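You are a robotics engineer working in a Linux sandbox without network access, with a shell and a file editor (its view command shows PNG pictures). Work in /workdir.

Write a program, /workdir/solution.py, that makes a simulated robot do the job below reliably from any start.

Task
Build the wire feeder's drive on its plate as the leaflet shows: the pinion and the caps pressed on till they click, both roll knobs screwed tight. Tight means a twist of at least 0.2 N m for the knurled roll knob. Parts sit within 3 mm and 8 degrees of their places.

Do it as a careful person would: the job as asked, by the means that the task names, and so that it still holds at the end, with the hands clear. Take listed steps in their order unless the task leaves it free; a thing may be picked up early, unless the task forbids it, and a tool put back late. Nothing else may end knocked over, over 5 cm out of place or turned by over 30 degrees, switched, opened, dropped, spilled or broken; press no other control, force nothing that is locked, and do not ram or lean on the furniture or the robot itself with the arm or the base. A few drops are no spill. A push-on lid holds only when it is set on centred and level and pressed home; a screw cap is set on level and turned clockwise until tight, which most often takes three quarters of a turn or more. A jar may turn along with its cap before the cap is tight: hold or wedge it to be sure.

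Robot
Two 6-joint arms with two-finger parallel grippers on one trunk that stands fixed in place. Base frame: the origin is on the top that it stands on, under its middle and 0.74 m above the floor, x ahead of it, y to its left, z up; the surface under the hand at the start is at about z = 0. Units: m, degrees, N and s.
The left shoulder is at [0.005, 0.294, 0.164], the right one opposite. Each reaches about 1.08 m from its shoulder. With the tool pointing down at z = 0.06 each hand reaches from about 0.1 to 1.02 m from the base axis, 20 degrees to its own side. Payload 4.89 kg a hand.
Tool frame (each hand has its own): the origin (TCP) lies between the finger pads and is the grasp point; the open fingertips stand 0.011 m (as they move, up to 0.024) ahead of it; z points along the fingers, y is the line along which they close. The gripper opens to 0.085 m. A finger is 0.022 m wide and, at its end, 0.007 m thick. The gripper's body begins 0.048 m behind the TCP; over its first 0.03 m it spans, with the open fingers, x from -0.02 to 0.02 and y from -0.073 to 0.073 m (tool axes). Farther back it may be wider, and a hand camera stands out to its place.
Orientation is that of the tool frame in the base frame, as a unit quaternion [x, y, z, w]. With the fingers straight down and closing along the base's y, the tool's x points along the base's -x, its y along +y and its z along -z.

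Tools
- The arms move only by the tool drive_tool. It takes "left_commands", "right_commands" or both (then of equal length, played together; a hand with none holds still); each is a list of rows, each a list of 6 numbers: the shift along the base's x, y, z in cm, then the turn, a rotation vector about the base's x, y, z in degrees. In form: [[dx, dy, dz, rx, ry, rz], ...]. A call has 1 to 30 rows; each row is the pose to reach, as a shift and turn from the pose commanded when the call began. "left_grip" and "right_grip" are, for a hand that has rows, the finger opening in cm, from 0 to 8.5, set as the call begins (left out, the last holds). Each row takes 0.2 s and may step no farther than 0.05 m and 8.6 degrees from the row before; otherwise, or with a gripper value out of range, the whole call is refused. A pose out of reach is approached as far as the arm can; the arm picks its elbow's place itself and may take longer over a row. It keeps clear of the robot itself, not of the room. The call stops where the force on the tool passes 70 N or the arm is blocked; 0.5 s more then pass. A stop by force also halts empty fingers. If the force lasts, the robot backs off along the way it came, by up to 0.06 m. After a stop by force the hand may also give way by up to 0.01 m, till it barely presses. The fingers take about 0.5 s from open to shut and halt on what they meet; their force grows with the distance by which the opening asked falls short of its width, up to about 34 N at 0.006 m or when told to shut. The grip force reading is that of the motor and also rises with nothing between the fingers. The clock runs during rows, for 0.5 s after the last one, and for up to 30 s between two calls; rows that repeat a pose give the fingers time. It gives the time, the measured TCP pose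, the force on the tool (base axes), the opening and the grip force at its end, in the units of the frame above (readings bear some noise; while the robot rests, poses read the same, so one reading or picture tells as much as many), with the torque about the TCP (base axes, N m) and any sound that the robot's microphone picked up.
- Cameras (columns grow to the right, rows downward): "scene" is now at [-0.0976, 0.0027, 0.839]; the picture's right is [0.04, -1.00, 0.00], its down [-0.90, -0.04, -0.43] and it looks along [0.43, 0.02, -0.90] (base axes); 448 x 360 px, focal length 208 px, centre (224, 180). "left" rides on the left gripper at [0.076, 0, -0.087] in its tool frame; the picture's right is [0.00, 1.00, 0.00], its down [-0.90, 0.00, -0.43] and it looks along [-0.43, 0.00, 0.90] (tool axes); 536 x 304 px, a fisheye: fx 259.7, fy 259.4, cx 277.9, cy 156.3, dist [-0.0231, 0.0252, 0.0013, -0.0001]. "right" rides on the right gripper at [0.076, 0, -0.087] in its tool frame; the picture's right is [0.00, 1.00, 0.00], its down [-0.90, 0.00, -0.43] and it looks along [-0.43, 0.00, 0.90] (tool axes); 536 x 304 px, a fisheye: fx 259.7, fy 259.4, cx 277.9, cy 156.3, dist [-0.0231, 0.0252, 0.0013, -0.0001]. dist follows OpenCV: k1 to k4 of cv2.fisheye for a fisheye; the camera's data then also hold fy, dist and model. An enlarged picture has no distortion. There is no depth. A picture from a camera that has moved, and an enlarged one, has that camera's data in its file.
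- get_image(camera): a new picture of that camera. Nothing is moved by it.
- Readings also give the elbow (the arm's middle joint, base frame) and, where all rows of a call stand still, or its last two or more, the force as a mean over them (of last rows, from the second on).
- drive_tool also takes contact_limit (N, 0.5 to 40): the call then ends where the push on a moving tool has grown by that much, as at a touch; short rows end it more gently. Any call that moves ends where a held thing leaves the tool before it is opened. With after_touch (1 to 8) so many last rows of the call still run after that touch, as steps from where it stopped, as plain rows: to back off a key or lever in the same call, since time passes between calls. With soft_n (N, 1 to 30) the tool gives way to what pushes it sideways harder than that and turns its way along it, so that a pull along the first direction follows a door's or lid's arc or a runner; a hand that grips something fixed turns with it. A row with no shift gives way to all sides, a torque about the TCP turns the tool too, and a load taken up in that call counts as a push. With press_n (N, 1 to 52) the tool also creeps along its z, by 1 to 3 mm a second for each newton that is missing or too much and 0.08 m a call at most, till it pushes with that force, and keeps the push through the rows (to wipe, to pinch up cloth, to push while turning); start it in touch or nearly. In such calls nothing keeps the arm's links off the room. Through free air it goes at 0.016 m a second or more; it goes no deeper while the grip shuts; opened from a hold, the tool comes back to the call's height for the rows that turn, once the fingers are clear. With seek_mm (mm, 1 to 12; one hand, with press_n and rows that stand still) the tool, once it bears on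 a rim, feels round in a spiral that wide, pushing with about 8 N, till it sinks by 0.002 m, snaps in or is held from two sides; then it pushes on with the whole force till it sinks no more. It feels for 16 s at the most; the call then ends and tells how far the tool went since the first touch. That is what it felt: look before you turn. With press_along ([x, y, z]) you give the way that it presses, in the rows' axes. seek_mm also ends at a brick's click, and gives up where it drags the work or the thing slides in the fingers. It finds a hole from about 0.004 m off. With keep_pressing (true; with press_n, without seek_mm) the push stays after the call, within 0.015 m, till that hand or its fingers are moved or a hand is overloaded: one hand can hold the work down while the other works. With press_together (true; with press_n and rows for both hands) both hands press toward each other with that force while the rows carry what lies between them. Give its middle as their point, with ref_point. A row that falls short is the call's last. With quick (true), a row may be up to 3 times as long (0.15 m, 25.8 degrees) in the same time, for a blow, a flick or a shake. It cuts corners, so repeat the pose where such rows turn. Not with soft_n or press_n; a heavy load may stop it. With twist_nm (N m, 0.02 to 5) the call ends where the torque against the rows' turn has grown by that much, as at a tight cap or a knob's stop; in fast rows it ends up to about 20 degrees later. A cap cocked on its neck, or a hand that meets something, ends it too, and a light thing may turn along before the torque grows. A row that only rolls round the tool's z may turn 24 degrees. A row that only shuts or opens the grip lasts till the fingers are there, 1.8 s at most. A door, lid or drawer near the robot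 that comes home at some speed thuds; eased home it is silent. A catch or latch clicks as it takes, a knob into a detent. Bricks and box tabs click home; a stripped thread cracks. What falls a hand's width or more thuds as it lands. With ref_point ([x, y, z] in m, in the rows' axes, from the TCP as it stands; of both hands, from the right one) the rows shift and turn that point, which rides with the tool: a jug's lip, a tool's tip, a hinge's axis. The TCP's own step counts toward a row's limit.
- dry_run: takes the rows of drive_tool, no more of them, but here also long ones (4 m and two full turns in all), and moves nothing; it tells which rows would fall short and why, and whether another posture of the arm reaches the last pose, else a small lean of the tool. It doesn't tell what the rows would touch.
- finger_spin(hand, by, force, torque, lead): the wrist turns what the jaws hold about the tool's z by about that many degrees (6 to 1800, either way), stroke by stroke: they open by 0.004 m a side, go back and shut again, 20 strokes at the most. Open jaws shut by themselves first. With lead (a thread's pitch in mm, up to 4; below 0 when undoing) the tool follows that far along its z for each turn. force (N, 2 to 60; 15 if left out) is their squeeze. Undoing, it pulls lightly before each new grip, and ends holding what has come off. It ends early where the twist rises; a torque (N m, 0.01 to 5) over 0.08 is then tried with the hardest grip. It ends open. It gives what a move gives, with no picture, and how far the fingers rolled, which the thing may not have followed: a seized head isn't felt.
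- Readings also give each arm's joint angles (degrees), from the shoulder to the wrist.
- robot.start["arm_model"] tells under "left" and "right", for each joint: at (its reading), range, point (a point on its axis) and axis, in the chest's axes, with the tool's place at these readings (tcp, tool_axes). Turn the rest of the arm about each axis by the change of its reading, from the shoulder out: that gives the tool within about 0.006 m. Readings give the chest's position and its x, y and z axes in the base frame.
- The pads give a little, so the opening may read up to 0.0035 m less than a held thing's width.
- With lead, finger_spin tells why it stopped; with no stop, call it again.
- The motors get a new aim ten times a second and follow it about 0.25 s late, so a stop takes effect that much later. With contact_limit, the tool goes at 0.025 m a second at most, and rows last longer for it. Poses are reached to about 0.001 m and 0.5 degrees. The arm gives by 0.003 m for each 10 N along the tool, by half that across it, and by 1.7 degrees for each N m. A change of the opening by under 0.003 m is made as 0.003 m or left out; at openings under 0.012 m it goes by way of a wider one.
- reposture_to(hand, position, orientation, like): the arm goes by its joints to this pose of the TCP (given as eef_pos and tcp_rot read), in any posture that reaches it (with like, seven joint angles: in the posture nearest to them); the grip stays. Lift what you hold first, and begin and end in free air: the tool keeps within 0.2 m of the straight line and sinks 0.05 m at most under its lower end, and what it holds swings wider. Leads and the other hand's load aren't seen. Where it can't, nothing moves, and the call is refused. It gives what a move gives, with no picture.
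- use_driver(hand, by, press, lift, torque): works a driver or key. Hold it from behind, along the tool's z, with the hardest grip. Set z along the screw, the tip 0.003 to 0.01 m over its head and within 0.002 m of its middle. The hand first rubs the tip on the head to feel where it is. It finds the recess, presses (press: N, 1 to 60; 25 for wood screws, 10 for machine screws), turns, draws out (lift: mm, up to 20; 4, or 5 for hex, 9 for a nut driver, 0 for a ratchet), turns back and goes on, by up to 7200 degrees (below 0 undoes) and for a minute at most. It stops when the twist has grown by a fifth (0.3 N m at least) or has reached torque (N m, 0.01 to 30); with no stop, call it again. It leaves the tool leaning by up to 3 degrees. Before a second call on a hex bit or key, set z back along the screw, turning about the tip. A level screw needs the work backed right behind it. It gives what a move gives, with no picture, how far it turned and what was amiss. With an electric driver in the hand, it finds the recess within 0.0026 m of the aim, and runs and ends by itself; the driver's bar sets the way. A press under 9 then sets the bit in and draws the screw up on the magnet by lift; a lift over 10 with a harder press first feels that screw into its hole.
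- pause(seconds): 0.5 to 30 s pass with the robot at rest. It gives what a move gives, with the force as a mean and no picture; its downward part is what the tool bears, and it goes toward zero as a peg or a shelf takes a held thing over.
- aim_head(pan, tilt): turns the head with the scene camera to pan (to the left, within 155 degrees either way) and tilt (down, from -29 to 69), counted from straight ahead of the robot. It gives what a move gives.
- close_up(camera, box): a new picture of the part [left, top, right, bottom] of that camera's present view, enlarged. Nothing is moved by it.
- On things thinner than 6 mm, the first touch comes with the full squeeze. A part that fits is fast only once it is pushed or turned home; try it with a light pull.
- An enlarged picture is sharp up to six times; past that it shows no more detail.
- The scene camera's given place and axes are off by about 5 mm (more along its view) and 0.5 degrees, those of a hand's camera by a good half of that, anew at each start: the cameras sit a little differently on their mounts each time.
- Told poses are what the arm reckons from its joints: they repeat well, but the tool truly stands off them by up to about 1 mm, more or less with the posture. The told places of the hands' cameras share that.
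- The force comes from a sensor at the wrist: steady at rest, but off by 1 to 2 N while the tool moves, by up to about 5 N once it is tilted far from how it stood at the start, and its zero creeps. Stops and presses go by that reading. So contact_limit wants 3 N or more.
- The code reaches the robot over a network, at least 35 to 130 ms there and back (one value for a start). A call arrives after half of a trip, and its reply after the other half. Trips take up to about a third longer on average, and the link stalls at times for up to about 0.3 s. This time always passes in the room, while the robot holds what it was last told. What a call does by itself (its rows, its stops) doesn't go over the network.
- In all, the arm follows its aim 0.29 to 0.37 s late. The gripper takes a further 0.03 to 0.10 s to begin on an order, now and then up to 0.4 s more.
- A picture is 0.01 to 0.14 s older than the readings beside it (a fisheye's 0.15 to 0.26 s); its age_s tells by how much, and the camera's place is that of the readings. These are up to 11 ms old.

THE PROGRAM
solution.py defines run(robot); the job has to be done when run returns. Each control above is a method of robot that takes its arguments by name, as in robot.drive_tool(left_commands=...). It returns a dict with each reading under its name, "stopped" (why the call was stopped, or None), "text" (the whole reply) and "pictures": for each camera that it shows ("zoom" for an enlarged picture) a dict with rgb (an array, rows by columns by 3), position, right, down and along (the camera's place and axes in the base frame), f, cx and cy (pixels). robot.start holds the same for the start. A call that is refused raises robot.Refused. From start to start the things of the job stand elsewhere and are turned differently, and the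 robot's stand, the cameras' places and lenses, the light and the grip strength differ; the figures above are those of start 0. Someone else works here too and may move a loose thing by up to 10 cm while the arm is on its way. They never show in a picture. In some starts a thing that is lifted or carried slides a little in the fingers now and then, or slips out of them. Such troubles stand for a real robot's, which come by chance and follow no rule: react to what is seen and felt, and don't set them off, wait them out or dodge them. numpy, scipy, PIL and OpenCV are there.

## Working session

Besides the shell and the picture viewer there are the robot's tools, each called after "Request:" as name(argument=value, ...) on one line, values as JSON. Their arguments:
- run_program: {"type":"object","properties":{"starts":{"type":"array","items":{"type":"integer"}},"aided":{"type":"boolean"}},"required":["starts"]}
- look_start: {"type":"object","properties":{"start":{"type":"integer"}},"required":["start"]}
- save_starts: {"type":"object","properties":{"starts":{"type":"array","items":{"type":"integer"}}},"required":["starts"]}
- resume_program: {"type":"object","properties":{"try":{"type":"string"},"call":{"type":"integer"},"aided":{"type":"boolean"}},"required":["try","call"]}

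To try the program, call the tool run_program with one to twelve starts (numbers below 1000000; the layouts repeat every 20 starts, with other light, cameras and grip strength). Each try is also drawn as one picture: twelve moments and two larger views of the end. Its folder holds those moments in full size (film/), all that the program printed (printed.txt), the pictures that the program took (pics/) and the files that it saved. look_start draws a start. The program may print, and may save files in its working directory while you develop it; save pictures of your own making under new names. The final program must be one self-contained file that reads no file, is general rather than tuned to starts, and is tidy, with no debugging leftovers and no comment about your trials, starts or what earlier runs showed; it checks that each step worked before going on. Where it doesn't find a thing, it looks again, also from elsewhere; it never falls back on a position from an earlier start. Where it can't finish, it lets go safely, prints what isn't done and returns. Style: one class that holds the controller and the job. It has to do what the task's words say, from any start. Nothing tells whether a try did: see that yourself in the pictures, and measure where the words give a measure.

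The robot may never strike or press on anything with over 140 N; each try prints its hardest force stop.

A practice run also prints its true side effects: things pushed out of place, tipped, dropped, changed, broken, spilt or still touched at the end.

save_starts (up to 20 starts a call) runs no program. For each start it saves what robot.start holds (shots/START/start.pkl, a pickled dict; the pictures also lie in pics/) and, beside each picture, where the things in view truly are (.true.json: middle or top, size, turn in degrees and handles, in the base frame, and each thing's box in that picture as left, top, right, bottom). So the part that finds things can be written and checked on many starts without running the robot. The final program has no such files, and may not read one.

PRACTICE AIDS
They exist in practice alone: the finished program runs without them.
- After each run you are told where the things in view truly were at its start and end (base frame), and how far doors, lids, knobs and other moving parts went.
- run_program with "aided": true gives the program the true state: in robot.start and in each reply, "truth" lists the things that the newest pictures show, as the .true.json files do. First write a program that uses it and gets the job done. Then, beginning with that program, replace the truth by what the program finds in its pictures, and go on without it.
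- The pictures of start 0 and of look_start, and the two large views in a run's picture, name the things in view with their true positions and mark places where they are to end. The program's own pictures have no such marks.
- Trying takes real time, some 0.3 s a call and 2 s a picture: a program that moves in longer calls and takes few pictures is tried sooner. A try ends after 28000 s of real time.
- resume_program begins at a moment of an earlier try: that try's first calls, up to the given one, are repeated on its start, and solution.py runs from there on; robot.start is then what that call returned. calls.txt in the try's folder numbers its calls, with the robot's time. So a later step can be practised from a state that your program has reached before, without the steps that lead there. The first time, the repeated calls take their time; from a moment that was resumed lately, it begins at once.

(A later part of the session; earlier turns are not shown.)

View /workdir/tmp/a.png

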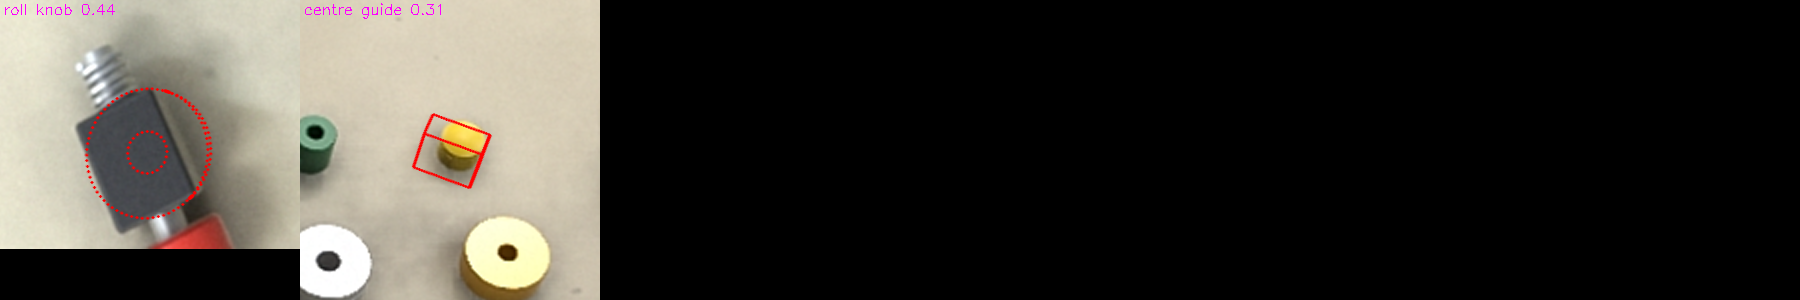

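```bash
cd /workdir && cut -c1-260 runs/012_start18/printed.txt | grep -v "^{" | tail -42; echo ------; cut -c1-260 runs/013_start18/printed.txt | tail -20; echo -----; grep -E " in |held|put" runs/010_start18/printed.txt | cut -c1-200 | head -50
```

```text
  held 0.65 [0.63 0.44 0.02] plate 0.67 [-0.38  0.13 -0.19]
   in 7.8 t 485.3 p [0.2902, 0.0379, 0.1278] F [-0.7, -0.3, 1.8] T [0.06, -0.02, 0.03] w 0.0268 39.0 -59.6 ["left joints allow a turn about the tool's z of: [150.0, -190.0]", "stopped in row 5 (left hand): the force on the tool changed by as much as was asked;
   spin 6.0 t 513.9 p [0.2899, 0.0381, 0.126] F [-0.3, -0.3, 0.4] T [0.04, -0.06, 0.0] w 0.0408 0.2 -60.0 ['fingers rolled: 360.0', 'strokes: 4']
   spin 4.4 t 542.2 p [0.2903, 0.0382, 0.1244] F [0.0, 0.4, 0.2] T [-0.07, -0.01, 0.01] w 0.0408 0.2 -59.7 ['fingers rolled: 360.0', 'strokes: 4']
   spin 3.0 t 570.6 p [0.2907, 0.038, 0.123] F [-0.2, -0.4, -0.1] T [0.05, -0.04, 0.02] w 0.0408 0.0 -59.4 ['fingers rolled: 360.0', 'strokes: 4']
   spin 1.1 t 600.1 p [0.2902, 0.0377, 0.1211] F [-0.1, -0.4, -0.1] T [0.07, -0.01, 0.0] w 0.0408 0.1 -59.3 ['fingers rolled: 360.0', 'strokes: 4']
   open t 601.5 p [0.2902, 0.0377, 0.1211] F [0.1, -0.2, 0.1] T [0.03, 0.02, 0.0] w 0.0308 0.1 -59.3 ["left joints allow a turn about the tool's z of: [150.0, -190.0]"]
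  put 0.71 [-0.23  0.04  1.81]
  look 0.9 0.92 [-0.28  0.53 -0.03]
   down t 612.3 p [0.3786, 0.3533, 0.0261] F [0.1, -0.1, 0.9] T [0.01, 0.02, 0.0] w 0.0283 0.1 -10.2 ["left joints allow a turn about the tool's z of: [150.0, -190.0]"]
   grip t 613.7 p [0.3786, 0.3533, 0.0261] F [-0.1, 0.0, 0.9] T [0.02, -0.02, 0.01] w 0.0196 38.9 -10.2 ["left joints allow a turn about the tool's z of: [150.0, -190.0]"]
room 0.002412954467166259
   hover t 619.0 p [0.3302, 0.0379, 0.1309] F [-0.4, 0.0, 0.5] T [-0.01, -0.06, 0.0] w 0.0196 38.6 -19.8 ["left joints allow a turn about the tool's z of: [190.0, -150.0]"]
  held 0.82 [-0.01  0.86  0.01] plate 0.79 [ 0.2   0.03 -0.26]
   in 7.4 t 624.9 p [0.3295, 0.0377, 0.1231] F [-0.3, -0.4, 0.3] T [0.05, -0.05, -0.01] w 0.0196 38.6 -19.8 ["left joints allow a turn about the tool's z of: [190.0, -150.0]", "stopped in row 6 (left hand): the force on the tool changed by as much as was asked
   press 5 1.7 t 626.9 p [0.3298, 0.0373, 0.1174] F [-1.6, 0.5, 7.0] T [0.06, -0.04, 0.01] w 0.0196 38.4 -19.8 ["left joints allow a turn about the tool's z of: [190.0, -150.0]"]
   press 10 1.7 t 628.8 p [0.3299, 0.0373, 0.1174] F [-2.4, 1.4, 11.1] T [0.12, 0.02, 0.0] w 0.0196 38.7 -19.8 ["left joints allow a turn about the tool's z of: [190.0, -150.0]"]
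   press 15 1.5 t 630.8 p [0.3299, 0.0372, 0.1172] F [-3.5, 2.7, 16.5] T [0.1, 0.04, 0.01] w 0.0196 38.9 -19.8 ["left joints allow a turn about the tool's z of: [190.0, -150.0]"]
   press 20 0.7 t 632.8 p [0.3298, 0.0372, 0.1164] F [-4.5, 3.8, 21.4] T [0.07, 0.05, 0.03] w 0.0196 38.9 -19.8 ["left joints allow a turn about the tool's z of: [190.0, -150.0]", 'heard: snap']
   press 30 0.2 t 634.8 p [0.33, 0.0372, 0.1159] F [-5.4, 4.9, 28.1] T [0.08, 0.07, 0.03] w 0.0196 38.5 -19.8 ["left joints allow a turn about the tool's z of: [190.0, -150.0]"]
   press 40 -1.9 t 636.7 p [0.3302, 0.0372, 0.1138] F [-5.6, 7.4, 41.7] T [0.09, 0.09, 0.08] w 0.0196 39.1 -19.7 ["left joints allow a turn about the tool's z of: [190.0, -150.0]"]
   open t 638.9 p [0.33, 0.0373, 0.1139] F [-0.3, -0.6, 0.3] T [0.07, -0.06, 0.0] w 0.0237 0.1 -19.7 ["left joints allow a turn about the tool's z of: [190.0, -150.0]"]
  put 0.94 [ 0.54 -0.15  0.45]
  look 0.53 0.23 [ 9.99  3.37 -0.  ]
   down t 649.7 p [0.2677, 0.4222, 0.0396] F [1.9, -0.3, 1.7] T [0.01, 0.12, 0.01] w 0.0252 0.5 -0.1 ["left joints allow a turn about the tool's z of: [150.0, -200.0]", "stopped in row 6 (left hand): the force on the tool changed by as much as was asked; the c
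   grip t 651.0 p [0.2678, 0.4222, 0.04] F [2.1, -0.8, 2.3] T [0.03, 0.15, -0.02] w 0.0 28.6 -0.1 ["left joints allow a turn about the tool's z of: [150.0, -200.0]"]
   set t 657.9 p [0.3593, 0.2467, 0.0275] F [1.4, -1.5, 0.6] T [0.16, 0.12, -0.06] w 0.0 30.6 -20.0 ["left joints allow a turn about the tool's z of: [160.0, -180.0]"]
  look 0.01 0.01 [10.14 -5.06  0.  ]
   down t 668.4 p [0.36, 0.2449, 0.0273] F [-0.5, -1.4, 0.9] T [0.2, -0.08, 0.01] w 0.0244 0.1 -20.0 ["left joints allow a turn about the tool's z of: [160.0, -180.0]"]
   grip t 669.7 p [0.36, 0.2449, 0.0273] F [-0.3, -1.0, 1.0] T [0.13, -0.06, 0.01] w 0.0 31.5 -20.0 ["left joints allow a turn about the tool's z of: [160.0, -180.0]"]
room 0.003740522392789821
   hover t 674.4 p [0.3622, 0.0187, 0.1314] F [0.0, 0.0, 0.7] T [-0.02, -0.01, 0.01] w 0.0 31.7 -19.5 ["left joints allow a turn about the tool's z of: [190.0, -150.0]"]
  held 0.0 [ 0.  0. -0.] plate 0.71 [ 0.22 -0.29 -0.13]
   in 6.0 t 680.6 p [0.3619, 0.0188, 0.1229] F [0.0, -0.5, 1.3] T [0.09, 0.01, 0.02] w 0.0 31.1 -20.0 ["left joints allow a turn about the tool's z of: [190.0, -150.0]", "stopped in row 6 (left hand): the force on the tool changed by as much as was asked; the 
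   press 5 6.0 t 682.5 p [0.362, 0.0188, 0.1229] F [-1.0, 0.5, 6.1] T [0.08, 0.01, 0.01] w 0.0 31.4 -20.0 ["left joints allow a turn about the tool's z of: [190.0, -150.0]"]
   press 10 5.9 t 684.5 p [0.362, 0.0188, 0.1228] F [-2.0, 1.4, 11.4] T [0.11, 0.08, 0.02] w 0.0 31.1 -20.0 ["left joints allow a turn about the tool's z of: [190.0, -150.0]"]
   press 15 5.9 t 686.4 p [0.362, 0.0188, 0.1228] F [-3.0, 2.3, 16.5] T [0.14, 0.11, 0.03] w 0.0 31.0 -20.0 ["left joints allow a turn about the tool's z of: [190.0, -150.0]"]
   press 20 5.9 t 688.4 p [0.3619, 0.0188, 0.1228] F [-3.9, 3.2, 21.3] T [0.15, 0.17, 0.01] w 0.0 31.4 -20.0 ["left joints allow a turn about the tool's z of: [190.0, -150.0]"]
   press 30 5.9 t 690.3 p [0.3619, 0.0188, 0.1228] F [-5.4, 4.8, 29.2] T [0.15, 0.23, 0.01] w 0.0 31.2 -20.0 ["left joints allow a turn about the tool's z of: [190.0, -150.0]"]
   press 40 5.9 t 692.3 p [0.3619, 0.0188, 0.1228] F [-8.1, 7.0, 41.5] T [0.2, 0.27, 0.04] w 0.0 31.2 -20.0 ["left joints allow a turn about the tool's z of: [190.0, -150.0]"]
   open t 694.5 p [0.3621, 0.0187, 0.1229] F [0.1, -0.1, 0.4] T [0.01, 0.01, -0.01] w 0.0208 0.0 -20.0 ["left joints allow a turn about the tool's z of: [190.0, -150.0]"]
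  put 0.3 [-0.07  0.01 -0.12]
------
right_ft_torque: [0.04, 0.09, -0.02]
right_gripper_width: 0.0605
right_gripper_force: 0.0
right_joint angles: [-23.3, -24.9, 0.0, 111.6, 86.8, 89.9, -23.1]
right_elbow: [-0.102, -0.343, 0.5491]
chest position: [0.0002, 0.0001, 0.1639]
chest axes: [[1.0, 0.0, 0.0], [0.0, 1.0, 0.0], [0.0, 0.0, 1.0]]
head pan, tilt: [1.7, 64.0]
fingers rolled: 0.0
strokes: 2
stopped: the twist at the wrist rose to the torque asked for
122 {'stopped': None, 'time_s': 685.6, 'left_eef_pos': [0.2904, 0.038, 0.1183], 'left_ft_force': [1.2, 0.3, 0.4], 'left_ft_torque': [-0.23, 0.23, 0.09], 'left_gripper_width': 0.0268}
125 {'stopped': None, 'time_s': 686.8, 'left_eef_pos': [0.2904, 0.038, 0.1183], 'left_ft_force': [-0.6, 0.2, 1.0], 'left_ft_torque': [-0.26, 0.16, 0.23], 'left_gripper_width': 0.0268}
127 {'stopped': None, 'time_s': 688.0, 'left_eef_pos': [0.2904, 0.0379, 0.1183], 'left_ft_force': [0.3, 1.0, 1.4], 'left_ft_torque': [-0.01, 0.04, 0.26], 'left_gripper_width': 0.0268}
130 {'stopped': None, 'time_s': 689.4, 'left_eef_pos': [0.2903, 0.0379, 0.1183], 'left_ft_force': [-0.1, -2.0, -0.2], 'left_ft_torque': [0.38, -0.13, 0.11], 'left_gripper_width': 0.0268}
132 {'stopped': None, 'time_s': 690.5, 'left_eef_pos': [0.2904, 0.0379, 0.1183], 'left_ft_force': [-0.6, -0.9, -0.1], 'left_ft_torque': [0.2, -0.23, 0.13], 'left_gripper_width': 0.0268}
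135 {'stopped': None, 'time_s': 691.6, 'left_eef_pos': [0.2904, 0.038, 0.1182], 'left_ft_force': [-0.3, 1.7, 0.5], 'left_ft_torque': [0.0, 0.01, 0.32], 'left_gripper_width': 0.0268}
138 {'stopped': None, 'time_s': 692.9, 'left_eef_pos': [0.2904, 0.038, 0.1182], 'left_ft_force': [-0.1, 0.5, 0.0], 'left_ft_torque': [-0.18, 0.14, 0.27], 'left_gripper_width': 0.0268}
140 {'stopped': None, 'time_s': 694.0, 'left_eef_pos': [0.2903, 0.038, 0.1182], 'left_ft_force': [0.1, 0.2, 0.0], 'left_ft_torque': [-0.11, 0.18, 0.22], 'left_gripper_width': 0.0264}
143 {'stopped': None, 'time_s': 695.2, 'left_eef_pos': [0.2903, 0.0379, 0.1182], 'left_ft_force': [-0.5, 0.0, -0.4], 'left_ft_torque': [0.21, -0.23, 0.21], 'left_gripper_width': 0.0268}
-----
  held 0.27 [0.24 0.77 0.29] [-0.4 -0.5  0. ] fixz [0.44 0.99 0.01] plate 0.72 [-0.6  -0.16 -0.33]
   in 20.8 t 67.0 p [0.2667, -0.0001, 0.1215] F [0.0, -0.1, 1.3] T [0.02, -0.01, 0.01] w 0.0216 39.0 stopped in row 5 (left hand): the force on the tool changed by as much as was asked; the commanded 
  put 0.24 [-0.    0.05  0.75] [-0.1 -0.1  0. ]
  held 0.65 [0.48 0.7  0.51] [ 0.4  0.1 -0. ] fixz [0.87 0.71 0.  ] plate 0.81 [-0.16  0.27 -0.42]
   in 0.8 t 106.5 p [0.2893, 0.0392, 0.0913] F [-0.5, -0.5, 0.7] T [0.11, -0.09, 0.01] w 0.0393 38.0 stopped in row 21 (left hand): the force on the tool changed by as much as was asked; the commanded
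  put 0.59 [-0.07 -0.23 -0.18] [ 0.2 -1.1  0. ]
  held 0.85 [ 1.12 -0.4   1.27] [0.  0.4 0.5] fixz [ 1.76 -0.41 -0.  ] plate 0.62 [-0.32  0.11 -0.01]
   in 0.2 t 144.5 p [0.3101, -0.0799, 0.1024] F [0.1, -1.9, 0.9] T [0.07, 0.06, 0.0] w 0.016 39.1 stopped in row 8 (right hand): the force on the tool changed by as much as was asked; the commanded po
  put 0.96 [-0.18 -0.05 -0.39] [ 0.1 -0.1  0.3]
  held 0.86 [ 0.62 -1.   -0.61] [-0.   0.   0.5] fixz [ 0.26 -1.04  0.  ] plate 0.71 [ 0.04 -0.19 -0.25]
   in 0.9 t 170.5 p [0.3099, -0.0005, 0.1042] F [0.7, -1.2, 1.0] T [0.17, 0.04, 0.0] w 0.012 38.1 stopped in row 8 (right hand): the force on the tool changed by as much as was asked; the commanded po
  put 0.98 [ 0.12 -0.15  0.78] [ 0.3  0.4 -0.1]
  held 0.81 [0.22 0.53 0.45] [ 0.5 -0.1  0.8] fixz [ 0.35  0.43 -0.  ] plate 0.75 [ 0.49 -0.35 -0.18]
   in 0.5 t 205.8 p [0.3628, 0.0175, 0.102] F [-0.7, -0.5, 0.7] T [-0.01, -0.09, 0.01] w 0.0196 39.1 stopped in row 22 (left hand): the force on the tool changed by as much as was asked; the commanded
  put 0.78 [0.16 0.61 0.07] [-0.5 -0.1 -0.1]
  held 0.78 [ 0.11 -1.56  0.39] [0.7 0.6 1.3] fixz [ 0.5  -1.76 -0.  ] plate 0.68 [ 0.38 -0.74 -0.17]
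   in -0.1 t 240.1 p [0.3433, -0.082, 0.1002] F [0.2, 0.4, 1.4] T [-0.05, 0.01, 0.01] w 0.0196 38.7 None []
  put 0.82 [ 1.12  0.54 -0.94] [-0.3  0.6  0.5]
  held 0.62 [0.52 0.16 0.51] [-0.1  0.2 -0.6] fixz [ 0.93  0.11 -0.01] plate 0.76 [0.48 0.18 0.07]
   in 3.3 t 271.2 p [0.3804, 0.0827, 0.1029] F [-0.9, -1.1, 0.9] T [0.01, -0.04, -0.01] w 0.0179 39.1 stopped in row 7 (left hand): the force on the tool changed by as much as was asked; the commanded
  put 0.83 [-0.17 -0.03  0.43] [-1.7 -0.   1. ]
  held 0.6 [ 0.57 -0.35  0.35] [-0.6  0.   1.1] fixz [ 0.52 -0.35  0.  ] plate 0.75 [-0.22  0.4  -0.11]
   in 0.6 t 295.1 p [0.3799, -0.0818, 0.0998] F [0.7, -0.6, 1.6] T [0.11, 0.08, 0.0] w 0.0179 38.6 stopped in row 7 (right hand): the force on the tool changed by as much as was asked; the commanded p
  put 0.8 [ 0.4   0.05 -0.01] [-1.4  0.7 -1.1]
  held 0.88 [0.51 0.74 1.16] [ 0.4 -0.4 -0. ] fixz [ 1.4   0.79 -0.  ] plate 0.76 [-0.18  0.15 -0.34]
   in 0.3 t 330.1 p [0.2898, 0.0376, 0.1017] F [-0.4, 0.3, 0.7] T [0.01, -0.01, 0.02] w 0.0387 38.5 stopped in row 17 (left hand): the force on the tool changed by as much as was asked; the commanded 
  put 0.88 [ 0.06 -0.24 -0.38] [ 0.5  0.2 -0. ]
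  held 0.83 [ 0.53 -0.12  0.92] [-0.7  1.2 -0. ] fixz [ 0.71  0.62 -0.  ] plate 0.71 [-0.27 -0.2  -0.2 ]
   in 17.3 t 362.3 p [0.2909, -0.0396, 0.1188] F [0.6, -1.2, 0.5] T [0.15, 0.06, -0.01] w 0.038 38.9 stopped in row 7 (right hand): the force on the tool changed by as much as was asked; the commanded
  put 0.46 [-0.07 -0.    0.98] [-0.  -0.3 -0. ]
  held 0.92 [-0.57  0.42  1.13] [ 0.5  0.2 -0. ] fixz [0.35 0.35 0.  ] plate 0.8 [ 0.26  0.22 -0.37]
   in 0.6 t 395.5 p [0.331, 0.039, 0.1017] F [-0.5, 0.4, 3.8] T [0.05, -0.01, 0.03] w 0.0384 38.6 None []
  put 0.91 [-0.23  0.28  0.47] [-0.6 -0.5  0. ]
  held 0.85 [-0.34 -0.92  1.47] [ 0.6 -0.1 -0. ] fixz [ 0.77 -1.04 -0.  ] plate 0.74 [ 0.08 -0.66 -0.22]
   in 0.3 t 425.8 p [0.3305, -0.0377, 0.1016] F [0.8, -0.3, 0.6] T [0.08, 0.1, -0.01] w 0.0384 38.2 stopped in row 16 (right hand): the force on the tool changed by as much as was asked; the commanded
  put 0.93 [ 0.23  0.25 -0.43] [-0.1  0.3  0. ]
```

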